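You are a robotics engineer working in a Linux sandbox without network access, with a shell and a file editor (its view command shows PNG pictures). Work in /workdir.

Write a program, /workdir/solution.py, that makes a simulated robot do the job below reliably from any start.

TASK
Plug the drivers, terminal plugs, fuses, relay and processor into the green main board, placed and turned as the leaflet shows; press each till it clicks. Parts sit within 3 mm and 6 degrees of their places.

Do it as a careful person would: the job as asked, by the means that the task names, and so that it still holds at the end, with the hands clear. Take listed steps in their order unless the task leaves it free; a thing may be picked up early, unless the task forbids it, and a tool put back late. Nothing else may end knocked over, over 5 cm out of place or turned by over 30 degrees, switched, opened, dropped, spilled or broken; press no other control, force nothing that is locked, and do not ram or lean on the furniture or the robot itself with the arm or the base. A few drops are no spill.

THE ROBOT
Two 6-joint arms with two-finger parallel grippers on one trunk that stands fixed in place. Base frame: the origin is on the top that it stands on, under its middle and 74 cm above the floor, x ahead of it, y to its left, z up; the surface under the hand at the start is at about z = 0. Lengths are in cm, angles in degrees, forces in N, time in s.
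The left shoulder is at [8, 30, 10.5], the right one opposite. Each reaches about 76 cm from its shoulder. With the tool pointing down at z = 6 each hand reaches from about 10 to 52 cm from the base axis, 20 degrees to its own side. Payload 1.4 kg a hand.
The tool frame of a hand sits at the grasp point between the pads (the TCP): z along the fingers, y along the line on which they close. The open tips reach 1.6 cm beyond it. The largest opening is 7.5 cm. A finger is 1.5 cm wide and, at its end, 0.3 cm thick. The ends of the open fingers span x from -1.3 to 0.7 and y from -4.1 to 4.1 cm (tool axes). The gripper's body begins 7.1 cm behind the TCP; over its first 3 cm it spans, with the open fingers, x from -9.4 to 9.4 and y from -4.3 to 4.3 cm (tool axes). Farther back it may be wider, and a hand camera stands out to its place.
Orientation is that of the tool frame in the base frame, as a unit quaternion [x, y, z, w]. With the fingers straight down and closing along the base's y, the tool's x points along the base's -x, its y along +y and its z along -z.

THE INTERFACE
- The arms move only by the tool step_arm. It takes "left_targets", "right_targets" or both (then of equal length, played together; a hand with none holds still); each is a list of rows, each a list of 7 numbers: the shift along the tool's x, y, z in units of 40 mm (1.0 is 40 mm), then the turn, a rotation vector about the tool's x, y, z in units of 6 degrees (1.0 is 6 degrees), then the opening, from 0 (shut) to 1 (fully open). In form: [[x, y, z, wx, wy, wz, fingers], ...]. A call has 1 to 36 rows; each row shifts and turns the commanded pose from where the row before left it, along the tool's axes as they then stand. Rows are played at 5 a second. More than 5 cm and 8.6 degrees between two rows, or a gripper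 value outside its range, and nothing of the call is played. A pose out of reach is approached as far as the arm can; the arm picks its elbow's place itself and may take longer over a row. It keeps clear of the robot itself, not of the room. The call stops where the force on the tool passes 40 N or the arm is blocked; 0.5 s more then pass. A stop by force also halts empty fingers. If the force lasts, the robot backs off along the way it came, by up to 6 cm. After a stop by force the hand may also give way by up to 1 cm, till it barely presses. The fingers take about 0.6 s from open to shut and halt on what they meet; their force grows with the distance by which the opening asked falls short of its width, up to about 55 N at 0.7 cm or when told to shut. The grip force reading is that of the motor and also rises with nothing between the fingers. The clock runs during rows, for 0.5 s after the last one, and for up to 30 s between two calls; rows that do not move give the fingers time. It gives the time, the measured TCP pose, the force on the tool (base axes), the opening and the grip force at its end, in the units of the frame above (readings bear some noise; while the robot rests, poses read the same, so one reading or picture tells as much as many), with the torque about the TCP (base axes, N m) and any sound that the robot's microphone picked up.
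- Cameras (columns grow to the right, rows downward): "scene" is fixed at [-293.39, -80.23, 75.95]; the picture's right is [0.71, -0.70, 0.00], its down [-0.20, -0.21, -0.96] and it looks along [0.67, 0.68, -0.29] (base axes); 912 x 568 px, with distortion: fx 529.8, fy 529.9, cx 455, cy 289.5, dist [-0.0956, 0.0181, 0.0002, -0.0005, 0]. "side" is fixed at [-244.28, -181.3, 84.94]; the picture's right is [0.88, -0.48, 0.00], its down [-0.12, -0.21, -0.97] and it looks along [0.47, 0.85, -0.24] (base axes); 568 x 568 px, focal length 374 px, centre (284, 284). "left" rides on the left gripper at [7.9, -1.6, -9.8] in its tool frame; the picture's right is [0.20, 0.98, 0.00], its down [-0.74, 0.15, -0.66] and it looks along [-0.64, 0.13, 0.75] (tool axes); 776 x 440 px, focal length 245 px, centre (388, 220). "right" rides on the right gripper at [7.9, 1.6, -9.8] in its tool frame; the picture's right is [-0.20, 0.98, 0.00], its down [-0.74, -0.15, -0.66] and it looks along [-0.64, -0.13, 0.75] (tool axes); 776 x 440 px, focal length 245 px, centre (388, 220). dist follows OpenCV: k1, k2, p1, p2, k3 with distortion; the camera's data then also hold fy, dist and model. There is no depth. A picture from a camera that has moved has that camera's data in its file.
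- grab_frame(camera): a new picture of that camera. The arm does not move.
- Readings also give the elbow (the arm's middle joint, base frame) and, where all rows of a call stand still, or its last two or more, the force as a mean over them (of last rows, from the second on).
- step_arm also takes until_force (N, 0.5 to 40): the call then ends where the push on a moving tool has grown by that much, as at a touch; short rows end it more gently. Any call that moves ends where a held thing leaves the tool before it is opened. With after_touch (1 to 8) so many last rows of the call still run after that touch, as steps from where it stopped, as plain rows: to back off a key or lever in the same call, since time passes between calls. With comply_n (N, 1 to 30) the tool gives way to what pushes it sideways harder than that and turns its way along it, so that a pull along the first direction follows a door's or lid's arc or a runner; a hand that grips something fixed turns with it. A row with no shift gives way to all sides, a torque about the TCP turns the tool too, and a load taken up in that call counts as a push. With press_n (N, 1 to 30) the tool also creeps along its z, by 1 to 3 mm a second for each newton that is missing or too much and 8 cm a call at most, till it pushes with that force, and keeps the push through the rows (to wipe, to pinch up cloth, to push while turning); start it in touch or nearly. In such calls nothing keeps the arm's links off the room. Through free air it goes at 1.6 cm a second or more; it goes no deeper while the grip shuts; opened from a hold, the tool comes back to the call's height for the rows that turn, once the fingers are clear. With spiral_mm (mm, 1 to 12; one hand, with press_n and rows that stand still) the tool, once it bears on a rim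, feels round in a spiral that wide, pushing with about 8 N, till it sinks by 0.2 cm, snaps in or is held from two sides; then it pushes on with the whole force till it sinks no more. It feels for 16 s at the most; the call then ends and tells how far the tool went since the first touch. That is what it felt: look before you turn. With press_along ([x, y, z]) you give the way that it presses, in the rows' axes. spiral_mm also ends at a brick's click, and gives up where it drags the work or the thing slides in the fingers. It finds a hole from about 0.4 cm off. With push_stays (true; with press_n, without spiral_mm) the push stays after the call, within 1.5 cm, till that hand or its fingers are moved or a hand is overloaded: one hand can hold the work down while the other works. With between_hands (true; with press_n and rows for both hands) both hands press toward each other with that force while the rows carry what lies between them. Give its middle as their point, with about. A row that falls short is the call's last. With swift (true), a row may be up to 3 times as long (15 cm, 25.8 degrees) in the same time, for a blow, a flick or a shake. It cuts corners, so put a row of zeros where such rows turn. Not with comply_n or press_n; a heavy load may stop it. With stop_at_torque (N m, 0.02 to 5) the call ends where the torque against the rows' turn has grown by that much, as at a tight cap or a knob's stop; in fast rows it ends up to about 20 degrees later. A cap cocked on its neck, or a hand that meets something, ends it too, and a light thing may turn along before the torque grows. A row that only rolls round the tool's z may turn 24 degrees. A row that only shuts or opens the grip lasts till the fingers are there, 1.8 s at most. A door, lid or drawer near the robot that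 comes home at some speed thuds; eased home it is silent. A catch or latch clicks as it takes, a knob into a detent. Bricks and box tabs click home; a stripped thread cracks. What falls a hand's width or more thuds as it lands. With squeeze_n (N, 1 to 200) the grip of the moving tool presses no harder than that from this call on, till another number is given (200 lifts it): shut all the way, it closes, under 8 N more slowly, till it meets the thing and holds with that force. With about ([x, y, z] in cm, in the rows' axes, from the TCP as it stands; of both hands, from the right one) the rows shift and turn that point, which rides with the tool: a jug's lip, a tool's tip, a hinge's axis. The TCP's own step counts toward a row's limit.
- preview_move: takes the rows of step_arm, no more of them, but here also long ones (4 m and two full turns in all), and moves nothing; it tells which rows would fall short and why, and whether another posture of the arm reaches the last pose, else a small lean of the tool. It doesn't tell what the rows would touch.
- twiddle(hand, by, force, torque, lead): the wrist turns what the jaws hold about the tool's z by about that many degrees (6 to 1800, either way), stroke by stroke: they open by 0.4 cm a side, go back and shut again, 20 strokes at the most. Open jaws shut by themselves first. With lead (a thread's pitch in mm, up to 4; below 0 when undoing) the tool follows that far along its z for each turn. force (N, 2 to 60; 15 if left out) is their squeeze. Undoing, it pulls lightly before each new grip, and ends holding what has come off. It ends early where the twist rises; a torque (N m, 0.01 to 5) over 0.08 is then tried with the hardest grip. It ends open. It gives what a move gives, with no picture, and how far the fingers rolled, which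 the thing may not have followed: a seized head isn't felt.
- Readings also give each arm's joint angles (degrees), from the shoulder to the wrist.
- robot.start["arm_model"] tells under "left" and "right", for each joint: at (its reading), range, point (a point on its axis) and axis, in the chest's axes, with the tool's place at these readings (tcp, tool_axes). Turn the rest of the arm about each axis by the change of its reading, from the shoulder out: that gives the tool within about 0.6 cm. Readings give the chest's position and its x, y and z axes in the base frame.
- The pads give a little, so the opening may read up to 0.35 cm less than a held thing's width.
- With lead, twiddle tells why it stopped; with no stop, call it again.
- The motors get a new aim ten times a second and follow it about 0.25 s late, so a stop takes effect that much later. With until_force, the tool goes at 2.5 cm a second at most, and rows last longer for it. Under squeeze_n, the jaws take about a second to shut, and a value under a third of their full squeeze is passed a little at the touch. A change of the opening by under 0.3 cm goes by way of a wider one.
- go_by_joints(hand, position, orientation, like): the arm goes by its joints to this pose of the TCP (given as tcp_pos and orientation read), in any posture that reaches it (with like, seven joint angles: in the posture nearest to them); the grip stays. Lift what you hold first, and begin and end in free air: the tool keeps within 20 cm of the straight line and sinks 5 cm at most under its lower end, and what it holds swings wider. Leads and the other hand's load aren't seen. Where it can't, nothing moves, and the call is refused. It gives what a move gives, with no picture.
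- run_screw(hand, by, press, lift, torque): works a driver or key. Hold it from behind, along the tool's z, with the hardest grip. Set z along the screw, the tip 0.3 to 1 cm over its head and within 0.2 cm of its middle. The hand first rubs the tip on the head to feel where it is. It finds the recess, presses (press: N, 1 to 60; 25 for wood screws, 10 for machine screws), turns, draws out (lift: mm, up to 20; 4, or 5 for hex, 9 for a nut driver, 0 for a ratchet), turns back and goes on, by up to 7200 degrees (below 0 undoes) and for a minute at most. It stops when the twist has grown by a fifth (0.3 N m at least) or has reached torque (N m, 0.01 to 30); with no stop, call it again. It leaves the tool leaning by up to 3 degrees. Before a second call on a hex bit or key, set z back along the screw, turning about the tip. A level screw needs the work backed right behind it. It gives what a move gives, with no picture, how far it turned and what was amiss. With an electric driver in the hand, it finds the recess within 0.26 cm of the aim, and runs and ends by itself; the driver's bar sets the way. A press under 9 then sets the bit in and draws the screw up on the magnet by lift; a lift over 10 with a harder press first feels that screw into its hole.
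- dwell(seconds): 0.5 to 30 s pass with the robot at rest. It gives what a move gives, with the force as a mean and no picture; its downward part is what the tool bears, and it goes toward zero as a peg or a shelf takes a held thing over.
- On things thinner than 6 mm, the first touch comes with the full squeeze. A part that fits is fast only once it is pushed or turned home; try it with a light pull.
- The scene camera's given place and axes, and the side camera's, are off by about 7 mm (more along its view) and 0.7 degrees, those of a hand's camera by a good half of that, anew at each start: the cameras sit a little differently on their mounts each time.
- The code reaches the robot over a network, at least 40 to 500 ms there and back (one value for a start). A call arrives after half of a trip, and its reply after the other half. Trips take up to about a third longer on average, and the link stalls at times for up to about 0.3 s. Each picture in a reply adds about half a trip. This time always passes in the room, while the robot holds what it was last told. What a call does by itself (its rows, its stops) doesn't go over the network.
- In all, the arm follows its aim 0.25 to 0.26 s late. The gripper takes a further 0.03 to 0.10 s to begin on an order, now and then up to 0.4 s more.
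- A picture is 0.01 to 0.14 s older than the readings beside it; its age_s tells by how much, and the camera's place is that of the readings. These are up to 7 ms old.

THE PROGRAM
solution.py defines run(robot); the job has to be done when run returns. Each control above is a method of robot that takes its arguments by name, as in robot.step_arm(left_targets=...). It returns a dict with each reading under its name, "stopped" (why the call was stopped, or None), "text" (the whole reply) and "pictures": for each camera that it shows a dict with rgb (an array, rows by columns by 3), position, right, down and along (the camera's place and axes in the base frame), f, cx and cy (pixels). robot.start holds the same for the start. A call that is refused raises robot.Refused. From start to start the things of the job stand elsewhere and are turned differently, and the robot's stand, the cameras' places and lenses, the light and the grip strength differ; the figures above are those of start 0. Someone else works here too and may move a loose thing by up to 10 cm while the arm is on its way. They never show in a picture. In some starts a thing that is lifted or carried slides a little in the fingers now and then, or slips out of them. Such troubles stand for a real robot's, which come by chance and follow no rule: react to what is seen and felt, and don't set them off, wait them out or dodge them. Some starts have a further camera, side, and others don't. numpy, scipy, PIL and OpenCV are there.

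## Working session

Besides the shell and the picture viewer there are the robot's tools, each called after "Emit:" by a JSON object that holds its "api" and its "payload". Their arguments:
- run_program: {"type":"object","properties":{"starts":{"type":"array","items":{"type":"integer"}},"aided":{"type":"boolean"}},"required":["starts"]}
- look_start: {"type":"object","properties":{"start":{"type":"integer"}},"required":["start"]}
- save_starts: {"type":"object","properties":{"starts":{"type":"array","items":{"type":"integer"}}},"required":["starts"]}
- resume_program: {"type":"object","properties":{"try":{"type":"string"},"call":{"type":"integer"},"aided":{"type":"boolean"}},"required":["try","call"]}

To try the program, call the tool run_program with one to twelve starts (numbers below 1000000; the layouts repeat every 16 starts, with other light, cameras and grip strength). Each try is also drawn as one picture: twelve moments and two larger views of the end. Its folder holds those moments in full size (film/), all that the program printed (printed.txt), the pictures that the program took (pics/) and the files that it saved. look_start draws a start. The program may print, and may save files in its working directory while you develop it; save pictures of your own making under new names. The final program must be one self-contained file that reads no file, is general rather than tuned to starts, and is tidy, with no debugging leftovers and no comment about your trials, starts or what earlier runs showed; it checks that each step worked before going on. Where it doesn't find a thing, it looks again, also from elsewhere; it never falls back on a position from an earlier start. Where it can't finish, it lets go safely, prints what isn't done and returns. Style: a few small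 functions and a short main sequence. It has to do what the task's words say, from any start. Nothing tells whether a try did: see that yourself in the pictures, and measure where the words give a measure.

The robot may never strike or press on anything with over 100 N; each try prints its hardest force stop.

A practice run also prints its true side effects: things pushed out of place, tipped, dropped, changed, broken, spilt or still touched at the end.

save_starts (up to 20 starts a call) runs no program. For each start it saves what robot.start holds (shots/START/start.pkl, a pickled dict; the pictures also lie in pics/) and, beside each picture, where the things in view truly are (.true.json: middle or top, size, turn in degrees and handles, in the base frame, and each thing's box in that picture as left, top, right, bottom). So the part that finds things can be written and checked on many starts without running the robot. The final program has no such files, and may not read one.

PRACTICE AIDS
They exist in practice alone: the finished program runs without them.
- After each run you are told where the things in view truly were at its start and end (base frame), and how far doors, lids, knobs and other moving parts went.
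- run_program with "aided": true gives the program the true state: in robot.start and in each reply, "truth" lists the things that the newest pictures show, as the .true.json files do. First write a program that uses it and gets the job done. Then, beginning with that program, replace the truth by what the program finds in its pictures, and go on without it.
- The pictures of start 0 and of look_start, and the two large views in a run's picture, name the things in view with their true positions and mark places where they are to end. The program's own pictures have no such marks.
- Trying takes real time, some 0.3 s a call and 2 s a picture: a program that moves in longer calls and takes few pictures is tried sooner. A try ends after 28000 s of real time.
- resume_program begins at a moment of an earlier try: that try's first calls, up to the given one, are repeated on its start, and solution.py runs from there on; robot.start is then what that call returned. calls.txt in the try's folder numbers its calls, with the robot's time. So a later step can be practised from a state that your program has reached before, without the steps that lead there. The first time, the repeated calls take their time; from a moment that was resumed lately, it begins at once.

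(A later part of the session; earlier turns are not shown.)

View /workdir/runs/002_start1/pics/000_scene.png

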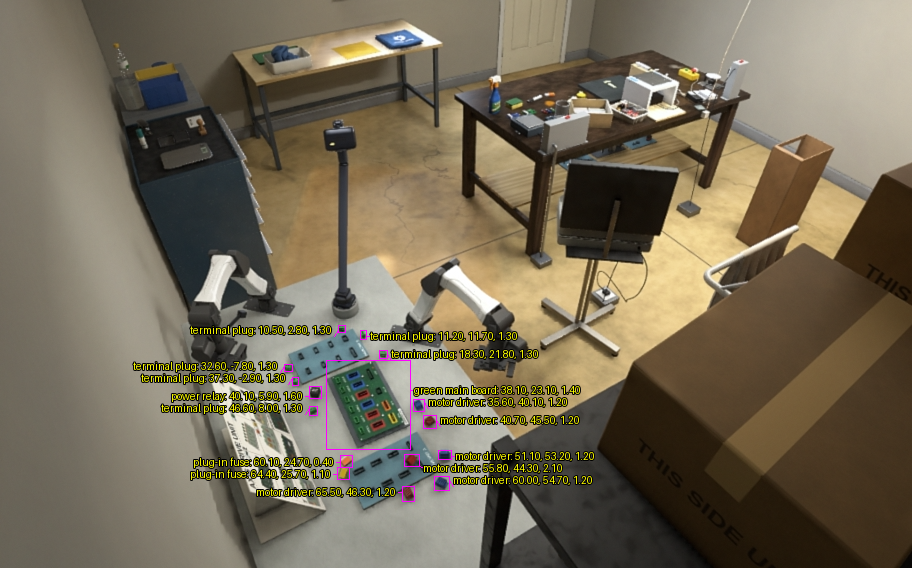

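View /workdir/runs/002_start1/pics/000_right.png

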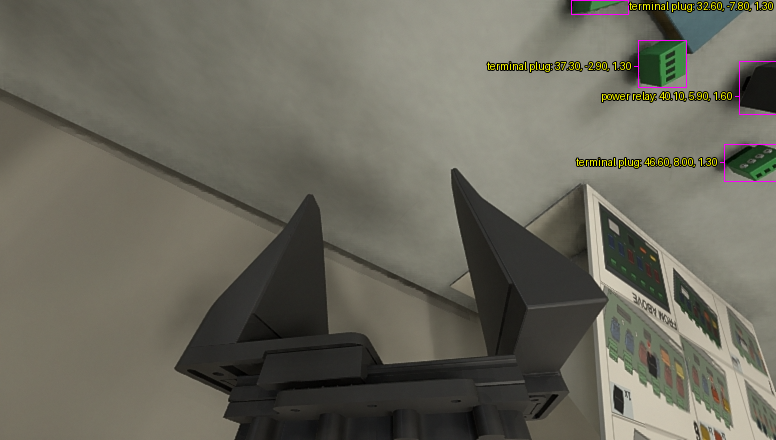

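View /workdir/runs/002_start1/pics/000_left.png

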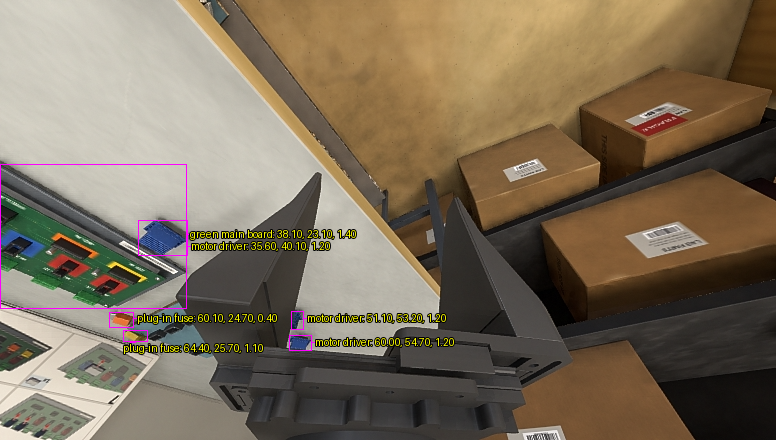

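```bash
cd /workdir; cat > lay.py <<'E'
import json,glob,pickle
for s in range(16):
    f=glob.glob(f'shots/{s}/pics/*.true.json')
    th=json.load(open(f[0]))['things']
    st=pickle.load(open(f'shots/{s}/start.pkl','rb'))
    print('== start',s,'L',st['left_tcp_pos'],'R',st['right_tcp_pos'],{c:(list(map(float,p['position'].round(0))),p['f'],p['rgb'].shape[:2]) for c,p in st['pictures'].items()})
    for t in th:
        print('  ',t['name'][:22].ljust(22),t['centre'],t['yaw'],t['tilt'],t['foot_top_z'], {k:v for k,v in t.items() if k not in('name','centre','yaw','tilt','foot_top_z','size','box')} or '')
E
python3 lay.py
```

```text
== start 0 L [39.46, 29.7, 11.39] R [30.71, -29.69, 12.11] {'scene': ([-293.0, -80.0, 76.0], 529.8, (568, 912)), 'right': ([23.0, -28.0, 22.0], 244.6, (440, 776)), 'left': ([32.0, 28.0, 21.0], 244.6, (440, 776)), 'side': ([-244.0, -181.0, 85.0], 374.1, (568, 568))}
   green main board       [39.7, 21.1, 1.4] 133.0 0 [0.0, 2.7] 
   motor driver           [43.5, 45.5, 1.2] -7.0 0 [0.0, 2.5] 
   motor driver           [54.9, 29.8, 1.2] -103.0 0 [0.0, 2.5] 
   motor driver           [45.9, 34.3, 1.2] -149.0 0 [0.0, 2.5] 
   motor driver           [75.9, 38.9, 1.2] -29.0 0 [0.0, 2.5] 
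   motor driver           [73.5, 32.0, 1.2] 137.0 0 [0.0, 2.5] 
   motor driver           [71.1, 40.8, 1.1] 171.0 37 [-0.6, 2.8] 
   terminal plug          [16.5, -5.5, 1.3] 104.0 0 [0.0, 2.6] 
   terminal plug          [60.2, 14.3, 0.7] -49.0 90 [0.0, 1.4] 
   plug-in fuse           [55.5, 11.6, 0.4] 167.0 90 [0.0, 0.9] 
   plug-in fuse           [66.2, 35.2, 1.8] -55.0 105 [1.0, 2.6] 
   power relay            [15.8, 10.0, 2.6] 153.0 0 [1.0, 4.3] 
   processor module       [12.0, 14.4, 1.0] -156.0 0 [0.0, 2.1] 
   drive unit parts board [59.2, 39.1, 1.0] -135.0 0 [0.0, 1.9] 
   drive unit parts board [23.1, 3.0, 1.0] -135.0 0 [0.0, 1.9] 
   drive unit leaflet     [62.1, -2.1, 13.3] -133.0 0 [0.0, 26.5] 
== start 1 L [18.77, 62.96, 10.81] R [38.76, -22.06, 11.76] {'scene': ([135.0, 77.0, 150.0], 552.0, (568, 912)), 'right': ([31.0, -20.0, 22.0], 244.6, (440, 776)), 'left': ([11.0, 61.0, 21.0], 244.6, (440, 776)), 'side': ([-301.0, 14.0, 51.0], 329.6, (568, 568))}
   green main board       [38.1, 23.1, 1.4] -138.0 0 [0.0, 2.7] 
   motor driver           [65.5, 46.3, 1.2] 133.0 0 [0.0, 2.5] 
   motor driver           [55.8, 44.3, 2.1] 74.0 37 [0.4, 3.8] 
   motor driver           [60.0, 54.7, 1.2] 166.0 0 [0.0, 2.5] 
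   motor driver           [40.7, 45.5, 1.2] -129.0 0 [0.0, 2.5] 
   motor driver           [35.6, 40.1, 1.2] 134.0 0 [0.0, 2.5] 
   motor driver           [51.1, 53.2, 1.2] 14.0 0 [0.0, 2.5] 
   terminal plug          [10.5, 2.8, 1.3] 105.0 0 [0.0, 2.6] 
   terminal plug          [46.6, 8.0, 1.3] -44.0 0 [0.0, 2.6] 
   terminal plug          [37.3, -2.9, 1.3] -157.0 0 [0.0, 2.6] 
   terminal plug          [18.3, 21.8, 1.3] 97.0 0 [0.0, 2.6] 
   terminal plug          [32.6, -7.8, 1.3] 93.0 0 [0.0, 2.6] 
   terminal plug          [11.2, 11.7, 1.3] -148.0 0 [0.0, 2.6] 
   plug-in fuse           [64.4, 25.7, 1.1] 177.0 73 [-0.2, 2.5] 
   plug-in fuse           [60.1, 24.7, 0.4] -31.0 90 [0.0, 0.9] 
   power relay            [40.1, 5.9, 1.6] -81.0 0 [0.0, 3.3] 
== start 2 L [39.77, 29.68, 12.24] R [30.56, -29.72, 12.45] {'scene': ([-274.0, 58.0, 138.0], 327.3, (568, 912)), 'right': ([23.0, -28.0, 22.0], 244.6, (440, 776)), 'left': ([32.0, 28.0, 22.0], 244.6, (440, 776)), 'side': ([-60.0, 275.0, 74.0], 292.2, (568, 568))}
   green main board       [41.0, 21.5, 1.4] -136.0 0 [0.0, 2.7] 
   motor driver           [50.9, 13.6, 1.2] 143.0 0 [0.0, 2.5] 
   motor driver           [64.5, 19.1, 1.2] 67.0 0 [0.0, 2.5] 
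   motor driver           [73.9, 29.6, 1.2] 25.0 0 [0.0, 2.5] 
   motor driver           [51.9, 48.3, 2.2] 155.0 0 [1.0, 3.5] 
   motor driver           [39.2, 43.1, 1.2] 113.0 0 [0.0, 2.5] 
   terminal plug          [45.5, 0.4, 1.3] -145.0 0 [0.0, 2.6] 
   terminal plug          [49.1, 2.8, 1.3] -20.0 0 [0.0, 2.6] 
   terminal plug          [34.6, 39.7, 1.3] -110.0 0 [0.0, 2.6] 
   plug-in fuse           [70.9, 40.3, 0.4] -32.0 90 [0.0, 0.9] 
   plug-in fuse           [58.3, 19.1, 0.4] -20.0 90 [0.0, 0.9] 
   processor module       [29.2, 33.9, 1.0] 100.0 0 [0.0, 2.1] 
   drive unit parts board [59.2, 38.2, 1.0] -134.0 0 [0.0, 1.9] 
   drive unit parts board [28.0, -2.0, 1.0] -134.0 0 [0.0, 1.9] 
   drive unit leaflet     [60.4, -4.1, 13.3] -136.0 0 [0.0, 26.5] 
== start 3 L [18.71, 62.92, 11.61] R [29.9, -24.32, 12.52] {'scene': ([-222.0, -67.0, 143.0], 434.3, (568, 912)), 'right': ([22.0, -23.0, 22.0], 244.6, (440, 776)), 'left': ([11.0, 61.0, 21.0], 244.6, (440, 776)), 'side': ([-243.0, -86.0, 83.0], 259.6, (568, 568))}
   green main board       [26.7, 34.0, 1.4] 134.0 0 [0.0, 2.7] 
   motor driver           [56.0, 59.0, 1.2] -49.0 0 [0.0, 2.5] 
   motor driver           [50.4, 30.5, 1.2] 45.0 0 [0.0, 2.5] 
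   motor driver           [51.9, 61.9, 1.2] -129.0 0 [0.0, 2.5] 
   motor driver           [40.9, 39.1, 1.2] 21.0 0 [0.0, 2.5] 
   terminal plug          [25.4, -5.9, 1.3] 64.0 0 [0.0, 2.6] 
   terminal plug          [21.5, -4.2, 1.3] -126.0 0 [0.0, 2.6] 
   plug-in fuse           [58.5, 28.0, 0.4] 28.0 90 [0.0, 0.9] 
   power relay            [41.2, 12.2, 1.6] -52.0 0 [0.0, 3.3] 
   processor module       [42.4, 21.9, 1.0] 17.0 0 [0.0, 2.1] 
   drive unit parts board [14.0, 9.7, 1.0] -143.0 0 [0.0, 1.9] 
   drive unit parts board [52.1, 46.2, 1.0] -135.0 0 [0.0, 1.9] 
   drive unit leaflet     [54.7, 7.1, 13.3] -134.0 0 [0.0, 26.5] 
== start 4 L [29.79, 24.29, 11.34] R [18.81, -62.95, 11.72] {'scene': ([132.0, -284.0, 144.0], 439.8, (568, 912)), 'right': ([11.0, -61.0, 21.0], 244.6, (440, 776)), 'left': ([22.0, 23.0, 21.0], 244.6, (440, 776)), 'side': ([-10.0, 34.0, 144.0], 443.3, (568, 568))}
   green main board       [33.0, -32.0, 1.4] -45.0 0 [0.0, 2.7] 
   motor driver           [45.1, -22.2, 1.2] -143.0 0 [0.0, 2.5] 
   motor driver           [31.7, -13.9, 1.2] 48.0 0 [0.0, 2.5] 
   motor driver           [16.7, -0.2, 1.7] -163.0 37 [-0.6, 3.9] 
   motor driver           [20.8, -37.9, 1.2] -17.0 0 [0.0, 2.5] 
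   motor driver           [24.4, 3.0, 1.2] -167.0 0 [0.0, 2.5] 
   motor driver           [11.6, -7.8, 2.2] 85.0 0 [1.0, 3.5] 
   terminal plug          [47.6, -62.8, 0.7] -75.0 90 [0.0, 1.4] 
   terminal plug          [59.0, -36.2, 2.3] 46.0 0 [1.0, 3.6] 
   terminal plug          [38.2, -52.8, 1.3] 30.0 0 [0.0, 2.6] 
   terminal plug          [47.2, -50.1, 2.3] -131.0 5 [1.0, 3.7] 
   terminal plug          [59.5, -55.6, 0.7] -127.0 90 [0.0, 1.4] 
   plug-in fuse           [38.8, -18.0, 0.4] 77.0 90 [0.0, 0.9] 
   plug-in fuse           [16.8, -11.4, 1.4] -120.0 90 [1.0, 1.9] 
   power relay            [67.3, -36.9, 1.4] 143.0 90 [0.0, 2.8] 
   processor module       [64.3, -55.0, 1.0] -149.0 27 [-0.7, 2.7] 
== start 5 L [39.72, 29.65, 11.56] R [29.84, -24.34, 12.41] {'scene': ([84.0, 33.0, 152.0], 362.1, (568, 912)), 'right': ([22.0, -23.0, 22.0], 244.6, (440, 776)), 'left': ([32.0, 28.0, 22.0], 244.6, (440, 776)), 'side': ([-273.0, -38.0, 103.0], 272.0, (568, 568))}
   green main board       [31.6, 23.5, 1.4] -135.0 0 [0.0, 2.7] 
   motor driver           [59.7, 48.2, 1.2] 25.0 0 [0.0, 2.5] 
   motor driver           [58.3, 33.0, 2.2] -134.0 0 [1.0, 3.5] 
   motor driver           [45.3, 19.9, 1.2] 102.0 0 [0.0, 2.5] 
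   motor driver           [50.2, 13.6, 1.2] -166.0 0 [0.0, 2.5] 
   motor driver           [43.1, 53.9, 1.2] -43.0 0 [0.0, 2.5] 
   terminal plug          [35.7, 2.3, 1.3] 107.0 0 [0.0, 2.6] 
   plug-in fuse           [70.0, 39.8, 0.4] 36.0 90 [0.0, 0.9] 
   plug-in fuse           [57.4, 24.6, 0.8] 71.0 66 [-0.3, 2.0] 
   power relay            [13.4, -9.1, 1.6] 75.0 0 [0.0, 3.3] 
   processor module       [40.4, 10.2, 1.0] -173.0 0 [0.0, 2.1] 
   drive unit parts board [51.4, 39.4, 1.0] -130.0 0 [0.0, 1.9] 
   drive unit parts board [16.1, 3.0, 1.0] -135.0 0 [0.0, 1.9] 
   drive unit leaflet     [55.9, -2.2, 13.3] -137.0 0 [0.0, 26.5] 
== start 6 L [39.68, 29.69, 10.9] R [18.76, -62.86, 11.73] {'scene': ([62.0, 27.0, 141.0], 424.7, (568, 912)), 'right': ([11.0, -61.0, 22.0], 244.6, (440, 776)), 'left': ([32.0, 28.0, 21.0], 244.6, (440, 776)), 'side': ([-250.0, 101.0, 120.0], 377.6, (568, 568))}
   green main board       [25.7, -31.0, 1.4] -90.0 0 [0.0, 2.7] 
   motor driver           [42.8, -30.7, 1.2] 78.0 0 [0.0, 2.5] 
   motor driver           [11.5, -17.1, 1.2] -126.0 0 [0.0, 2.5] 
   motor driver           [19.7, -7.3, 2.1] 160.0 37 [0.4, 3.8] 
   motor driver           [36.0, -3.5, 2.1] -138.0 37 [0.4, 3.8] 
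   motor driver           [37.4, -14.6, 1.3] -1.0 5 [-0.1, 2.7] 
   motor driver           [44.5, -6.6, 1.2] 143.0 0 [0.0, 2.5] 
   terminal plug          [44.8, -63.3, 1.3] -62.0 0 [0.0, 2.6] 
   terminal plug          [39.6, -63.1, 2.3] -33.0 0 [1.0, 3.6] 
   terminal plug          [38.3, -44.9, 1.3] -118.0 0 [0.0, 2.6] 
   terminal plug          [46.0, -51.4, 0.7] 92.0 90 [0.0, 1.4] 
   terminal plug          [11.3, -43.6, 1.3] 135.0 0 [0.0, 2.6] 
   terminal plug          [38.5, -33.4, 1.3] -68.0 0 [0.0, 2.6] 
   plug-in fuse           [43.6, -18.6, 0.4] -143.0 90 [0.0, 0.9] 
   plug-in fuse           [13.0, 1.7, 0.4] -87.0 90 [0.0, 0.9] 
   power relay            [23.2, -47.5, 2.0] 78.0 115 [0.0, 3.9] 
== start 7 L [39.77, 29.7, 10.27] R [30.66, -29.68, 12.3] {'scene': ([87.0, 104.0, 156.0], 465.5, (568, 912)), 'right': ([23.0, -28.0, 22.0], 244.6, (440, 776)), 'left': ([32.0, 28.0, 20.0], 244.6, (440, 776)), 'side': ([-233.0, -98.0, 65.0], 241.3, (568, 568))}
   green main board       [29.2, 30.2, 1.4] 137.0 0 [0.0, 2.7] 
   motor driver           [72.3, 28.4, 1.2] 3.0 0 [0.0, 2.5] 
   motor driver           [51.7, 48.6, 2.2] -168.0 0 [1.0, 3.5] 
   motor driver           [66.3, 32.3, 2.2] -149.0 0 [1.0, 3.5] 
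   motor driver           [55.2, 19.2, 1.2] -169.0 0 [0.0, 2.5] 
   motor driver           [44.1, 40.4, 1.2] 73.0 0 [0.0, 2.5] 
   motor driver           [49.9, 33.5, 1.2] -127.0 0 [0.0, 2.5] 
   terminal plug          [41.7, 1.0, 1.3] 29.0 0 [0.0, 2.6] 
   terminal plug          [35.0, -2.8, 2.3] -166.0 0 [1.0, 3.6] 
   terminal plug          [30.1, -1.5, 2.3] -47.0 0 [1.0, 3.6] 
   terminal plug          [42.5, -3.3, 1.3] -147.0 0 [0.0, 2.6] 
   terminal plug          [13.2, -2.1, 1.3] 91.0 0 [0.0, 2.6] 
   plug-in fuse           [66.1, 25.8, 0.9] 171.0 80 [-0.1, 1.9] 
   plug-in fuse           [71.2, 48.6, 0.4] 148.0 90 [0.0, 0.9] 
   power relay            [11.7, 14.2, 1.6] 110.0 0 [0.0, 3.3] 
   processor module       [44.6, 8.6, 1.0] -150.0 0 [0.0, 2.1] 
== start 8 L [17.97, 53.32, 12.2] R [30.21, -24.31, 13.02] {'scene': ([-297.0, -11.0, 71.0], 451.0, (568, 912)), 'right': ([22.0, -23.0, 23.0], 244.6, (440, 776)), 'left': ([10.0, 52.0, 22.0], 244.6, (440, 776)), 'side': ([-366.0, -36.0, 89.0], 505.5, (568, 568))}
   green main board       [31.0, 23.7, 1.4] -138.0 0 [0.0, 2.7] 
   motor driver           [55.6, 18.3, 1.2] -111.0 0 [0.0, 2.5] 
   motor driver           [46.1, 49.5, 2.2] 58.0 0 [1.0, 3.5] 
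   motor driver           [62.2, 45.6, 1.2] -180.0 0 [0.0, 2.5] 
   motor driver           [50.3, 15.8, 1.2] -97.0 0 [0.0, 2.5] 
   motor driver           [18.1, 30.1, 1.2] 110.0 0 [0.0, 2.5] 
   terminal plug          [28.9, -3.7, 1.3] -42.0 0 [0.0, 2.6] 
   terminal plug          [44.0, 7.9, 1.3] 72.0 0 [0.0, 2.6] 
   terminal plug          [30.8, -7.7, 1.3] 90.0 0 [0.0, 2.6] 
   plug-in fuse           [47.1, 55.5, 0.4] 63.0 90 [0.0, 0.9] 
   plug-in fuse           [40.4, 47.0, 0.4] -128.0 90 [0.0, 0.9] 
   power relay            [9.1, -6.6, 1.6] 169.0 0 [0.0, 3.3] 
   processor module       [38.3, 1.6, 1.0] -102.0 0 [0.0, 2.1] 
   drive unit parts board [16.1, 3.0, 1.0] -135.0 0 [0.0, 1.9] 
   drive unit leaflet     [55.8, -2.9, 13.3] -136.0 0 [0.0, 26.5] 
   drive unit parts board [52.4, 38.2, 1.0] -134.0 0 [0.0, 1.9] 
== start 9 L [39.6, 29.7, 10.31] R [18.79, -62.93, 12.58] {'scene': ([23.0, 73.0, 134.0], 433.0, (568, 912)), 'right': ([11.0, -61.0, 22.0], 244.6, (440, 776)), 'left': ([32.0, 28.0, 20.0], 244.6, (440, 776)), 'side': ([-143.0, -373.0, 76.0], 413.0, (568, 568))}
   green main board       [25.7, -31.0, 1.4] -90.0 0 [0.0, 2.7] 
   motor driver           [29.1, -12.1, 2.2] 74.0 0 [1.0, 3.5] 
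   motor driver           [25.2, -6.1, 2.2] -171.0 0 [1.0, 3.5] 
   motor driver           [42.5, -9.6, 1.8] 117.0 44 [-0.5, 4.2] 
   motor driver           [45.5, -0.9, 1.2] 167.0 0 [0.0, 2.5] 
   motor driver           [13.4, -11.0, 1.2] 39.0 0 [0.0, 2.5] 
   terminal plug          [45.6, -47.1, 1.3] 65.0 0 [0.0, 2.6] 
   terminal plug          [37.8, -41.8, 1.3] -1.0 0 [0.0, 2.6] 
   terminal plug          [47.2, -63.9, 1.3] 72.0 0 [0.0, 2.6] 
   terminal plug          [30.4, -47.5, 0.7] -170.0 90 [0.0, 1.4] 
   terminal plug          [36.5, -49.9, 2.3] 57.0 0 [1.0, 3.6] 
   terminal plug          [44.6, -36.3, 1.3] -45.0 0 [0.0, 2.6] 
   plug-in fuse           [41.6, -27.7, 0.4] 144.0 90 [0.0, 0.9] 
   plug-in fuse           [35.9, -6.6, 1.4] -171.0 90 [1.0, 1.9] 
   power relay            [13.9, -59.0, 1.6] 82.0 0 [0.0, 3.3] 
   processor module       [24.1, -68.1, 1.0] -70.0 0 [0.0, 2.1] 
== start 10 L [18.55, 62.49, 11.26] R [38.8, -22.04, 11.72] {'scene': ([118.0, 52.0, 103.0], 449.5, (568, 912)), 'right': ([31.0, -20.0, 22.0], 244.6, (440, 776)), 'left': ([11.0, 61.0, 21.0], 244.6, (440, 776)), 'side': ([-345.0, -33.0, 132.0], 516.1, (568, 568))}
   green main board       [32.6, 28.3, 1.4] -52.0 0 [0.0, 2.7] 
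   motor driver           [48.9, 15.3, 1.2] 156.0 0 [0.0, 2.5] 
   motor driver           [71.9, 27.8, 1.2] 118.0 0 [0.0, 2.5] 
   motor driver           [54.7, 56.0, 1.2] 90.0 0 [0.0, 2.5] 
   motor driver           [53.1, 40.2, 2.2] -75.0 0 [1.0, 3.5] 
   motor driver           [50.6, 30.3, 1.1] -19.0 37 [-0.6, 2.8] 
   motor driver           [49.1, 52.6, 1.2] 118.0 0 [0.0, 2.5] 
   terminal plug          [15.9, 9.7, 2.3] -32.0 0 [1.0, 3.6] 
   terminal plug          [30.1, 9.1, 1.3] -146.0 0 [0.0, 2.6] 
   terminal plug          [55.1, 13.4, 1.3] 128.0 0 [0.0, 2.6] 
   terminal plug          [11.7, -3.1, 1.3] -70.0 0 [0.0, 2.6] 
   terminal plug          [41.4, -1.6, 1.3] 1.0 0 [0.0, 2.6] 
   terminal plug          [47.2, 9.0, 1.3] 108.0 0 [0.0, 2.6] 
   plug-in fuse           [75.5, 30.2, 0.4] 16.0 90 [0.0, 0.9] 
   plug-in fuse           [63.4, 30.9, 1.4] 89.0 90 [1.0, 1.9] 
   power relay            [26.3, -4.1, 2.6] -1.0 0 [1.0, 4.3] 
== start 11 L [29.87, 24.27, 12.53] R [18.79, -62.83, 11.73] {'scene': ([161.0, -374.0, 140.0], 638.8, (568, 912)), 'right': ([11.0, -61.0, 22.0], 244.6, (440, 776)), 'left': ([22.0, 23.0, 22.0], 244.6, (440, 776)), 'side': ([120.0, -319.0, 110.0], 274.8, (568, 568))}
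   green main board       [25.5, -39.1, 1.4] 64.0 0 [0.0, 2.7] 
   motor driver           [16.5, -27.9, 1.2] -67.0 96 [-0.1, 2.5] 
   motor driver           [30.7, -4.2, 1.2] -165.0 96 [-0.1, 2.5] 
   motor driver           [33.6, -13.8, 1.2] 97.0 0 [0.0, 2.5] 
   motor driver           [10.4, 0.8, 1.2] 120.0 0 [0.0, 2.5] 
   terminal plug          [51.8, -22.7, 1.3] -12.0 0 [0.0, 2.6] 
   terminal plug          [62.5, -47.5, 2.3] 62.0 0 [1.0, 3.6] 
   terminal plug          [58.7, -60.3, 0.7] 38.0 90 [0.0, 1.4] 
   terminal plug          [47.7, -58.9, 2.3] 170.0 0 [1.0, 3.6] 
   terminal plug          [47.9, -17.7, 1.3] 17.0 0 [0.0, 2.6] 
   terminal plug          [45.0, -23.9, 1.3] 8.0 0 [0.0, 2.6] 
   plug-in fuse           [36.3, -2.9, 0.4] -25.0 90 [0.0, 0.9] 
   power relay            [60.3, -32.2, 1.4] 151.0 90 [0.0, 2.8] 
   processor module       [65.1, -54.5, 1.0] 41.0 0 [0.0, 2.1] 
   drive unit parts board [53.3, -48.1, 1.0] -39.0 0 [0.0, 1.9] 
   drive unit parts board [17.5, -11.5, 1.0] -45.0 0 [0.0, 1.9] 
== start 12 L [29.85, 24.34, 12.59] R [18.76, -62.97, 11.96] {'scene': ([154.0, -294.0, 99.0], 417.5, (568, 912)), 'right': ([11.0, -61.0, 22.0], 244.6, (440, 776)), 'left': ([22.0, 23.0, 23.0], 244.6, (440, 776)), 'side': ([125.0, -417.0, 88.0], 468.0, (568, 568))}
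   green main board       [32.1, -36.4, 1.4] 52.0 0 [0.0, 2.7] 
   motor driver           [45.3, -14.8, 1.2] 123.0 0 [0.0, 2.5] 
   terminal plug          [59.5, -27.3, 1.3] -32.0 0 [0.0, 2.6] 
   terminal plug          [39.9, -58.0, 1.3] -32.0 0 [0.0, 2.6] 
   terminal plug          [53.2, -22.5, 1.3] 134.0 0 [0.0, 2.6] 
   terminal plug          [50.1, -19.0, 1.3] -5.0 0 [0.0, 2.6] 
   terminal plug          [69.8, -50.3, 1.3] -134.0 0 [0.0, 2.6] 
   power relay            [64.2, -53.9, 1.6] -93.0 0 [0.0, 3.3] 
   processor module       [43.8, -62.7, 1.0] 47.0 0 [0.0, 2.1] 
   drive unit parts board [53.5, -44.5, 1.0] -43.0 0 [0.0, 1.9] 
   drive unit parts board [17.5, -11.5, 1.0] -45.0 0 [0.0, 1.9] 
== start 13 L [29.86, 24.29, 14.94] R [18.77, -62.9, 11.81] {'scene': ([138.0, -277.0, 142.0], 438.0, (568, 912)), 'right': ([11.0, -61.0, 22.0], 244.6, (440, 776)), 'left': ([22.0, 23.0, 25.0], 244.6, (440, 776)), 'side': ([-18.0, 34.0, 142.0], 461.1, (568, 568))}
   green main board       [22.4, -40.6, 1.4] 60.0 0 [0.0, 2.7] 
   motor driver           [16.1, -11.9, 2.2] 61.0 0 [1.0, 3.5] 
   motor driver           [34.3, -6.3, 1.1] -177.0 37 [-0.6, 2.8] 
   motor driver           [30.4, -13.3, 1.2] 141.0 0 [0.0, 2.5] 
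   motor driver           [43.8, -13.5, 1.2] 64.0 0 [0.0, 2.5] 
   motor driver           [18.2, -3.7, 2.3] 177.0 6 [0.9, 3.8] 
   motor driver           [12.9, -0.5, 1.2] -4.0 0 [0.0, 2.5] 
   terminal plug          [37.3, -53.2, 1.3] 46.0 0 [0.0, 2.6] 
   terminal plug          [48.4, -30.7, 1.3] -149.0 0 [0.0, 2.6] 
   terminal plug          [47.1, -37.8, 0.7] -118.0 90 [0.0, 1.4] 
   terminal plug          [64.6, -50.8, 1.3] 84.0 0 [0.0, 2.6] 
   terminal plug          [42.1, -50.5, 2.3] -139.0 0 [1.0, 3.6] 
   terminal plug          [54.7, -41.1, 2.3] -83.0 0 [1.0, 3.6] 
   plug-in fuse           [40.4, -20.4, 0.4] -154.0 90 [0.0, 0.9] 
   plug-in fuse           [37.3, -22.6, 0.4] 38.0 90 [0.0, 0.9] 
   power relay            [43.4, -62.9, 1.6] -89.0 0 [0.0, 3.3] 
== start 14 L [29.85, 24.32, 12.99] R [18.8, -62.83, 12.06] {'scene': ([133.0, -328.0, 65.0], 416.1, (568, 912)), 'right': ([11.0, -61.0, 22.0], 244.6, (440, 776)), 'left': ([22.0, 23.0, 23.0], 244.6, (440, 776)), 'side': ([178.0, -384.0, 85.0], 421.2, (568, 568))}
   green main board       [36.8, -27.5, 1.4] 145.0 0 [0.0, 2.7] 
   motor driver           [19.3, -36.7, 1.2] 87.0 0 [0.0, 2.5] 
   terminal plug          [70.9, -44.6, 1.3] -13.0 0 [0.0, 2.6] 
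   terminal plug          [68.5, -50.0, 1.3] -10.0 0 [0.0, 2.6] 
   terminal plug          [59.8, -56.4, 1.3] -71.0 0 [0.0, 2.6] 
   terminal plug          [62.6, -33.2, 1.3] -44.0 0 [0.0, 2.6] 
   plug-in fuse           [35.5, -3.1, 0.4] 39.0 90 [0.0, 0.9] 
   power relay            [59.8, -36.6, 2.6] 37.0 0 [1.0, 4.3] 
   processor module       [32.1, -49.6, 1.0] -95.0 0 [0.0, 2.1] 
   drive unit parts board [53.5, -47.6, 1.0] -45.0 0 [0.0, 1.9] 
   drive unit parts board [17.5, -11.5, 1.0] -45.0 0 [0.0, 1.9] 
   drive unit leaflet     [58.8, -7.0, 13.3] -45.0 0 [0.0, 26.5] 
== start 15 L [39.71, 29.7, 12.47] R [30.57, -29.71, 12.39] {'scene': ([99.0, 94.0, 135.0], 467.7, (568, 912)), 'right': ([23.0, -28.0, 22.0], 244.6, (440, 776)), 'left': ([32.0, 28.0, 22.0], 244.6, (440, 776)), 'side': ([-326.0, 41.0, 111.0], 566.8, (568, 568))}
   green main board       [31.3, 30.6, 1.4] 121.0 0 [0.0, 2.7] 
   motor driver           [51.3, 17.8, 1.2] 58.0 0 [0.0, 2.5] 
   motor driver           [64.7, 46.2, 1.1] 57.0 37 [-0.6, 2.8] 
   motor driver           [46.5, 42.0, 2.2] 19.0 0 [1.0, 3.5] 
   motor driver           [59.0, 13.4, 1.2] 34.0 0 [0.0, 2.5] 
   motor driver           [62.3, 35.9, 2.1] 10.0 37 [0.4, 3.8] 
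   motor driver           [57.7, 54.3, 1.2] 136.0 0 [0.0, 2.5] 
   terminal plug          [48.6, 12.4, 1.3] -18.0 0 [0.0, 2.6] 
   terminal plug          [29.7, -1.2, 2.3] -156.0 0 [1.0, 3.6] 
   terminal plug          [13.0, 17.4, 1.3] -9.0 0 [0.0, 2.6] 
   terminal plug          [42.4, 3.9, 1.3] -155.0 0 [0.0, 2.6] 
   plug-in fuse           [52.6, 12.3, 0.4] -163.0 90 [0.0, 0.9] 
   plug-in fuse           [73.5, 31.7, 0.4] 25.0 90 [0.0, 0.9] 
   power relay            [34.8, -11.5, 1.4] 58.0 90 [0.0, 2.8] 
   processor module       [21.9, 15.1, 2.1] -76.0 2 [0.9, 3.3] 
   drive unit parts board [58.4, 39.4, 1.0] -137.0 0 [0.0, 1.9] 
```

```bash
cd /workdir; cat > crop.py <<'E'
import json,cv2,numpy as np
ims=[]
for s,c in [(1,'scene'),(6,'scene'),(7,'scene'),(10,'scene'),(4,'side'),(13,'side')]:
    im=cv2.imread(f'shots/{s}/pics/000_{c}.png')
    th=json.load(open(f'shots/{s}/pics/000_{c}.true.json'))['things']
    b=[t['box'] for t in th if t['name'].startswith('green')][0]
    cx,cy=(b[0]+b[2])//2,(b[1]+b[3])//2
    r=150
    im=cv2.copyMakeBorder(im,r,r,r,r,0)
    ims.append(cv2.resize(im[cy:cy+2*r,cx:cx+2*r],(600,600),interpolation=cv2.INTER_CUBIC))
cv2.imwrite('pics/ov.png',np.vstack([np.hstack(ims[:3]),np.hstack(ims[3:])]))
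E
python3 crop.py; pip list 2>/dev/null; which gcc g++ cc clang
```

```text
which: no gcc in (/usr/local/sbin:/usr/local/bin:/usr/sbin:/usr/bin:/sbin:/bin)
which: no g++ in (/usr/local/sbin:/usr/local/bin:/usr/sbin:/usr/bin:/sbin:/bin)
which: no cc in (/usr/local/sbin:/usr/local/bin:/usr/sbin:/usr/bin:/sbin:/bin)
which: no clang in (/usr/local/sbin:/usr/local/bin:/usr/sbin:/usr/bin:/sbin:/bin)
```

View /workdir/pics/ov.png

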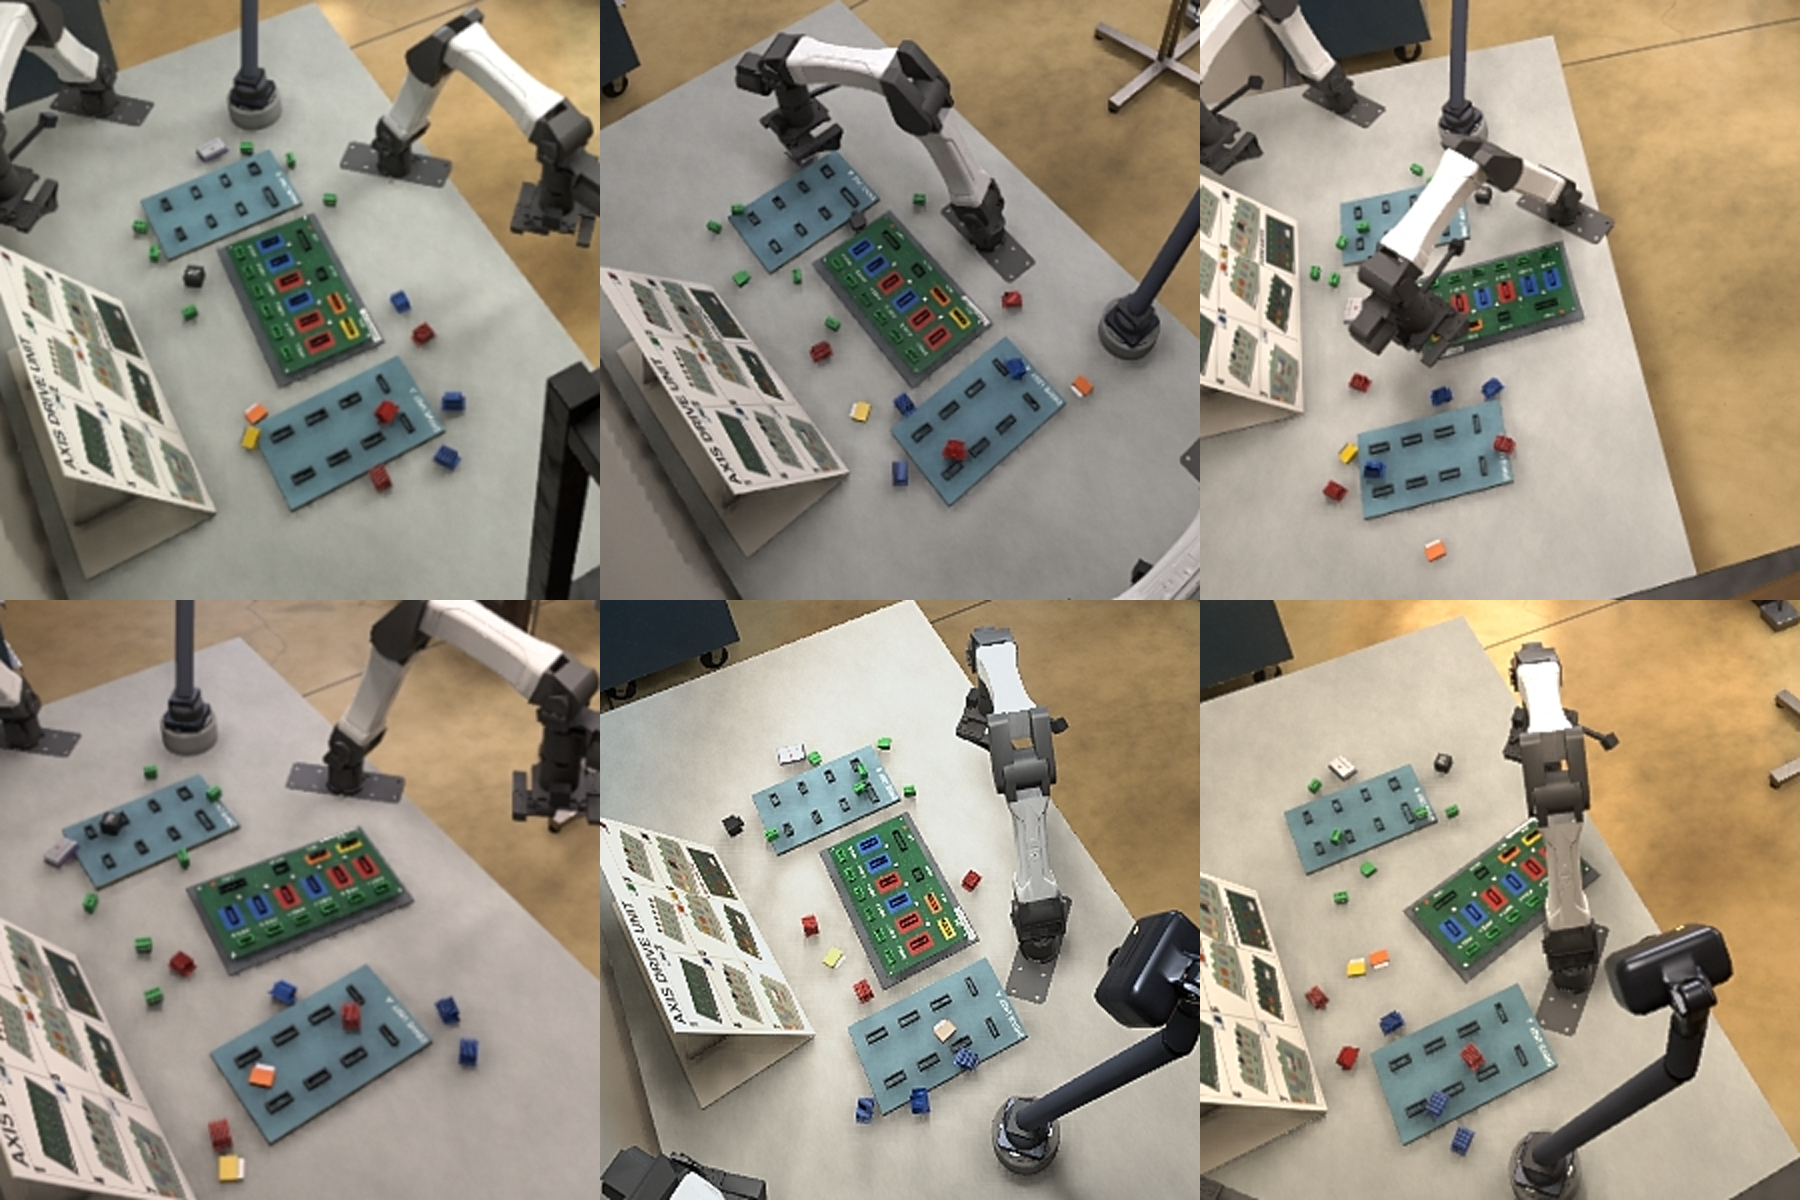

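```bash
cd /workdir; cat > k0.py <<'E'
import pickle,numpy as np
from scipy.spatial.transform import Rotation as Rot
np.set_printoptions(precision=3,suppress=True,linewidth=160)
for s in (0,1,4,8):
  st=pickle.load(open(f'shots/{s}/start.pkl','rb'))
  for h in ('left','right'):
    m=st['arm_model'][h]
    q=np.array([0,0,0,90,90,90,0.])
    T=np.eye(4); pts=[];ax=[]
    for i in range(7):
        a=np.array(m['axis'][i]);p=np.array(m['point'][i])
        if i==2: continue
        a/=np.linalg.norm(a)
        pts.append(T[:3,:3]@p+T[:3,3]);ax.append(T[:3,:3]@a)
        R=Rot.from_rotvec(a*np.radians(q[i]-m['at'][i])).as_matrix()
        S=np.eye(4);S[:3,:3]=R;S[:3,3]=p-R@p
        T=T@S
    print(s,h,st['chest position']);
    if s==0: print(np.hstack([pts,ax]))
    print(T[:3,:3]@m['tcp']+T[:3,3],(T[:3,:3]@np.array(m['tool_axes']).T).ravel())
E
python3 k0.py; python3 --version; python3 -c "import cv2;print(cv2.getBuildInformation())" | grep -iE "To be built|Parallel|AVX" ; lscpu | grep -E "Model name|MHz"
```

```text
0 left [-0.0, -0.02, 10.49]
[[ 6.    30.    -4.09   0.     0.    -1.   ]
 [ 8.    29.993  0.    -0.     1.     0.   ]
 [ 8.003 29.997 26.401 -0.     1.     0.   ]
 [32.497 29.999 32.407 -0.     1.     0.   ]
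 [36.448 30.003 25.01   1.     0.     0.   ]
 [32.499 30.007 21.48  -0.    -0.     1.   ]]
[28.104 29.999  8.379] [-1.  0.  0.  0.  1.  0. -0.  0. -1.]
0 right [-0.0, -0.02, 10.49]
[[  6.    -30.     -4.09    0.      0.      1.   ]
 [  8.    -29.997  -0.      0.      1.      0.   ]
 [  8.004 -29.997  26.4     0.      1.      0.   ]
 [ 32.501 -29.998  32.405   0.      1.      0.   ]
 [ 36.453 -30.     25.     -1.      0.      0.   ]
 [ 32.499 -30.003  21.473  -0.     -0.     -1.   ]]
[ 28.105 -30.      8.373] [-1.  0. -0.  0.  1. -0.  0.  0. -1.]
1 left [0.01, 0.0, 10.51]
[28.099 30.005  8.371] [-1.  0. -0.  0.  1.  0.  0.  0. -1.]
1 right [0.01, 0.0, 10.51]
[ 28.099 -30.003   8.373] [-1.  0. -0.  0.  1.  0.  0.  0. -1.]
4 left [0.01, -0.0, 10.51]
[28.104 30.006  8.375] [-1. -0.  0. -0.  1.  0. -0. -0. -1.]
4 right [0.01, -0.0, 10.51]
[ 28.098 -30.      8.371] [-1.  0.  0.  0.  1.  0. -0.  0. -1.]
8 left [-0.01, 0.01, 10.5]
[28.103 29.996  8.375] [-1. -0.  0. -0.  1.  0.  0.  0. -1.]
8 right [-0.01, 0.01, 10.5]
[ 28.102 -30.      8.38 ] [-1.  0. -0.  0.  1. -0.  0. -0. -1.]
Python 3.13.15
    Dispatched code generation:  SSE4_1 SSE4_2 AVX FP16 AVX2 AVX512_SKX
      AVX (9 files):             + SSSE3 SSE4_1 POPCNT SSE4_2 AVX
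      FP16 (0 files):            + SSSE3 SSE4_1 POPCNT SSE4_2 AVX FP16
      AVX2 (37 files):           + SSSE3 SSE4_1 POPCNT SSE4_2 AVX FP16 AVX2 FMA3
      AVX512_SKX (6 files):      + SSSE3 SSE4_1 POPCNT SSE4_2 AVX FP16 AVX2 FMA3 AVX_512F AVX512_COMMON AVX512_SKX
    To be built:                 calib3d core dnn features2d flann gapi highgui imgcodecs imgproc ml objdetect photo python3 stitching video videoio
  Parallel framework:            pthreadsbash: lscpu: command not found
```

```bash
mkdir -p /workdir/src /workdir/exp; cd /workdir; cat > src/kin0.py <<'E'
import time, pickle
import cv2
import numpy as np
from scipy.spatial.transform import Rotation as Rot
np.set_printoptions(precision=2,suppress=True,linewidth=170)
SIDE={'left':1,'right':-1}
LO=np.array([-148,-88,2,-88,2,-118.]);HI=np.array([173,118,175,88,178,118.])
TOOL=np.array([4.4,0,16.62]); FLIP=np.diag([-1.,1,-1])
def rx(a):
    c,s=np.cos(np.radians(a)),np.sin(np.radians(a));return np.array([[1,0,0],[0,c,-s],[0,s,c]])
def ry(a):
    c,s=np.cos(np.radians(a)),np.sin(np.radians(a));return np.array([[c,0,s],[0,1,0],[-s,0,c]])
def rz(a):
    c,s=np.cos(np.radians(a)),np.sin(np.radians(a));return np.array([[c,-s,0],[s,c,0],[0,0,1]])
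def pose(R=np.eye(3),p=(0,0,0)):
    T=np.eye(4);T[:3,:3]=R;T[:3,3]=p;return T
def inv(T): return pose(T[:3,:3].T,-T[:3,:3].T@T[:3,3])
def fk(hand,q):
    s=SIDE[hand];R=rz(-s*q[0]);p=np.array([6,30*s,10.5])+R@[2,0,0]
    R=R@ry(q[1]);p=p+R@[0,0,26.4]
    R=R@ry(q[2]-90);p=p+R@[24.5,0,6]
    R=R@ry(q[3]-90);p=p+R@[0,0,-7.4]
    R=R@rx(s*(q[4]-90))@rz(s*q[5])@FLIP
    return pose(R,p+R@TOOL)
def ik(hand,T):
    s=SIDE[hand];R=T[:3,:3];w=T[:3,3]-R@TOOL-[6,30*s,10.5]
    az=np.degrees(np.arctan2(w[1],w[0]))
    M=rz(-az)@R@FLIP
    b=np.degrees(np.arcsin(-M[1,2]));a=np.degrees(np.arctan2(M[0,2],M[2,2]));c=np.degrees(np.arctan2(M[1,0],M[1,1]))
    v=rz(-az)@w-[2,0,0]+ry(a)@[0,0,7.4]
    L=np.hypot(24.5,6);d=np.hypot(v[0],v[2])
    k=(d*d-26.4**2-L*L)/(2*26.4*L)
    if abs(k)>1: return None
    e=np.arccos(k)
    q2=np.degrees(np.arctan2(v[0],v[2])-np.arctan2(L*np.sin(e),26.4+L*np.cos(e)))
    q3=np.degrees(e+np.arctan2(6,24.5))
    q=np.array([-s*az,q2,q3,a-q2-q3+180,90+s*b,s*c])
    return q if np.all(q>=LO) and np.all(q<=HI) else None
def tcp(r,h): return pose(Rot.from_quat(r[h+'_orientation']).as_matrix(),r[h+'_tcp_pos'])
def joints(r,h): return np.delete(r[h+'_joint angles'],2)
def rows_to(A,B,g,step=3.,ang=6.):
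    D=inv(A)@B;rv=Rot.from_matrix(D[:3,:3]).as_rotvec(degrees=True)
    n=int(max(1,np.ceil(np.linalg.norm(D[:3,3])/step),np.ceil(np.linalg.norm(rv)/ang)))
    P=[pose(Rot.from_rotvec(rv*i/n,degrees=True).as_matrix(),D[:3,3]*i/n) for i in range(n+1)]
    return [row(a,b,g) for a,b in zip(P,P[1:])]
def row(a,b,g):
    d=inv(a)@b
    return [*map(float,d[:3,3]/4),*map(float,Rot.from_matrix(d[:3,:3]).as_rotvec(degrees=True)/6),float(g)]
def cam_in_tool(h):
    s=SIDE[h]
    R=np.array([[.2*s,.98,0],[-.74,.15*s,-.66],[-.64,.13*s,.75]]).T
    return pose(Rot.from_matrix(R).as_matrix(),[7.9,-1.6*s,-9.8])
def diff(A,B):
    return np.r_[B[:3,3]-A[:3,3],Rot.from_matrix(B[:3,:3]@A[:3,:3].T).as_rotvec(degrees=True)]
def down(yaw,tilt=0,roll=0):
    return rz(yaw)@ry(-tilt)@rx(roll)@FLIP
E
cat > exp/p1.py <<'E'
def run(robot):
    print(dir(robot))
    r=robot.start;h='left'
    C=tcp(r,h)
    print('fk',diff(C,fk(h,joints(r,h))),ik(h,C),joints(r,h))
    def go(T,g=1,**kw):
        nonlocal C
        t=time.time()
        print('ik',ik(h,T))
        r=robot.step_arm(left_targets=rows_to(C,T,g),**kw);C=T
        print('dt %.1f'%(time.time()-t),r['t'],'err',diff(T,tcp(r,h)),'fk',diff(tcp(r,h),fk(h,joints(r,h))),r[h+'_ft_force'],r['stopped'],list(r['pictures']))
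        return r
    def pic():
        t=time.time();r=robot.grab_frame(camera=h);print('pic dt %.1f'%(time.time()-t),list(r.keys()));return r
    r=go(pose(down(0),[36,30,20]));print(r['text'])
    r=pic();print(r['text'])
    go(pose(down(-43,40),[50,9,24]));pic()
    go(pose(down(-43,45),[54,5,26]));pic()
    go(pose(down(-43,45),[61,12,26]));pic()
    go(pose(down(-43,45),[47,-2,26]));pic()
    go(pose(down(-43,35),[50,9,14]));pic()
    go(pose(down(-43,35),[58,17,14]));pic()
    go(pose(down(-43,35),[41,0,14]));pic()
    go(pose(down(0),[36,22,14]));pic()
    go(pose(down(0),[42,22,9]));pic()
    for i in range(3): go(C)
    r=robot.preview_move(left_targets=[[0,0,1,0,0,0,1]]);print(r['text'])
    r=robot.dwell(seconds=1);print(r['text'])
E
cat src/kin0.py exp/p1.py > solution.py; cat > t.py <<'E'
exec(open('src/kin0.py').read())
for T in [pose(down(0),[36,30,20]),pose(down(-43,40),[50,9,24]),pose(down(-43,45),[54,5,26]),pose(down(-43,45),[61,12,26]),pose(down(-43,45),[47,-2,26]),pose(down(-43,35),[50,9,14]),pose(down(-43,35),[58,17,14]),pose(down(-43,35),[41,0,14]),pose(down(0),[36,22,14]),pose(down(0),[42,22,9])]:
    q=ik('left',T);print(q,None if q is None else diff(T,fk('left',q)))
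for tilt in (-30,-15,0,15,30,45,60,75,90):
  print('tilt',tilt,[ (z,(lambda a:(min(a),max(a)) if a else None)([x for x in range(0,80) if ik('left',pose(down(0,tilt),[6+x,30,z])) is not None])) for z in (1,5,10,15,20,25)])
E
python3 t.py
```

```text
None None
[ 22.5   29.59  45.97  66.28  76.99 -15.98] [ 0. -0. -0. -0.  0.  0.]
None None
None None
[36.97 35.28 34.61 65.27 85.74 -4.27] [ 0. -0. -0.  0.  0.  0.]
[ 23.15  26.9   71.68  48.05  78.77 -16.48] [ 0.  0.  0.  0.  0. -0.]
[ 10.64  44.7   42.38  62.32  72.12 -27.43] [-0.  0. -0.  0. -0.  0.]
[40.25 19.29 82.69 43.05 88.42 -2.26] [ 0. -0.  0. -0. -0. -0.]
[13.09 18.12 80.11 81.77 90.   13.09] [-0.  0. -0. -0. -0.  0.]
[11.2  31.93 71.58 76.5  90.   11.2 ] [ 0.  0. -0. -0. -0.  0.]
tilt -30 [(1, (0, 30)), (5, (0, 26)), (10, (6, 14)), (15, None), (20, None), (25, None)]
tilt -15 [(1, (0, 39)), (5, (0, 36)), (10, (4, 29)), (15, None), (20, None), (25, None)]
tilt 0 [(1, (0, 46)), (5, (0, 45)), (10, (4, 41)), (15, (11, 34)), (20, None), (25, None)]
tilt 15 [(1, (1, 53)), (5, (2, 52)), (10, (4, 49)), (15, (7, 46)), (20, (13, 40)), (25, None)]
tilt 30 [(1, (6, 60)), (5, (5, 58)), (10, (5, 56)), (15, (5, 53)), (20, (8, 50)), (25, (13, 45))]
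tilt 45 [(1, (13, 66)), (5, (11, 65)), (10, (9, 63)), (15, (9, 61)), (20, (9, 58)), (25, (9, 54))]
tilt 60 [(1, (27, 71)), (5, (18, 71)), (10, (15, 69)), (15, (13, 68)), (20, (13, 65)), (25, (13, 62))]
tilt 75 [(1, (33, 75)), (5, (31, 75)), (10, (22, 74)), (15, (19, 73)), (20, (15, 71)), (25, (15, 69))]
tilt 90 [(1, (52, 77)), (5, (46, 77)), (10, (34, 77)), (15, (24, 76)), (20, (22, 75)), (25, (18, 74))]
```

```bash
cd /workdir; python3 - <<'E'
s=open('exp/p1.py').read()
s=s.replace("pose(down(0),[36,30,20])","pose(down(0,15),[36,30,20])").replace("go(pose(down(-43,45),[54,5,26]))","go(pose(down(-43,55),[54,5,26]))").replace("go(pose(down(-43,45),[61,12,26]))","go(pose(down(-40,57),[61,12,26]))")
open('exp/p1.py','w').write(s)
E
cat src/kin0.py exp/p1.py > solution.py
```

```text
(no output)
```

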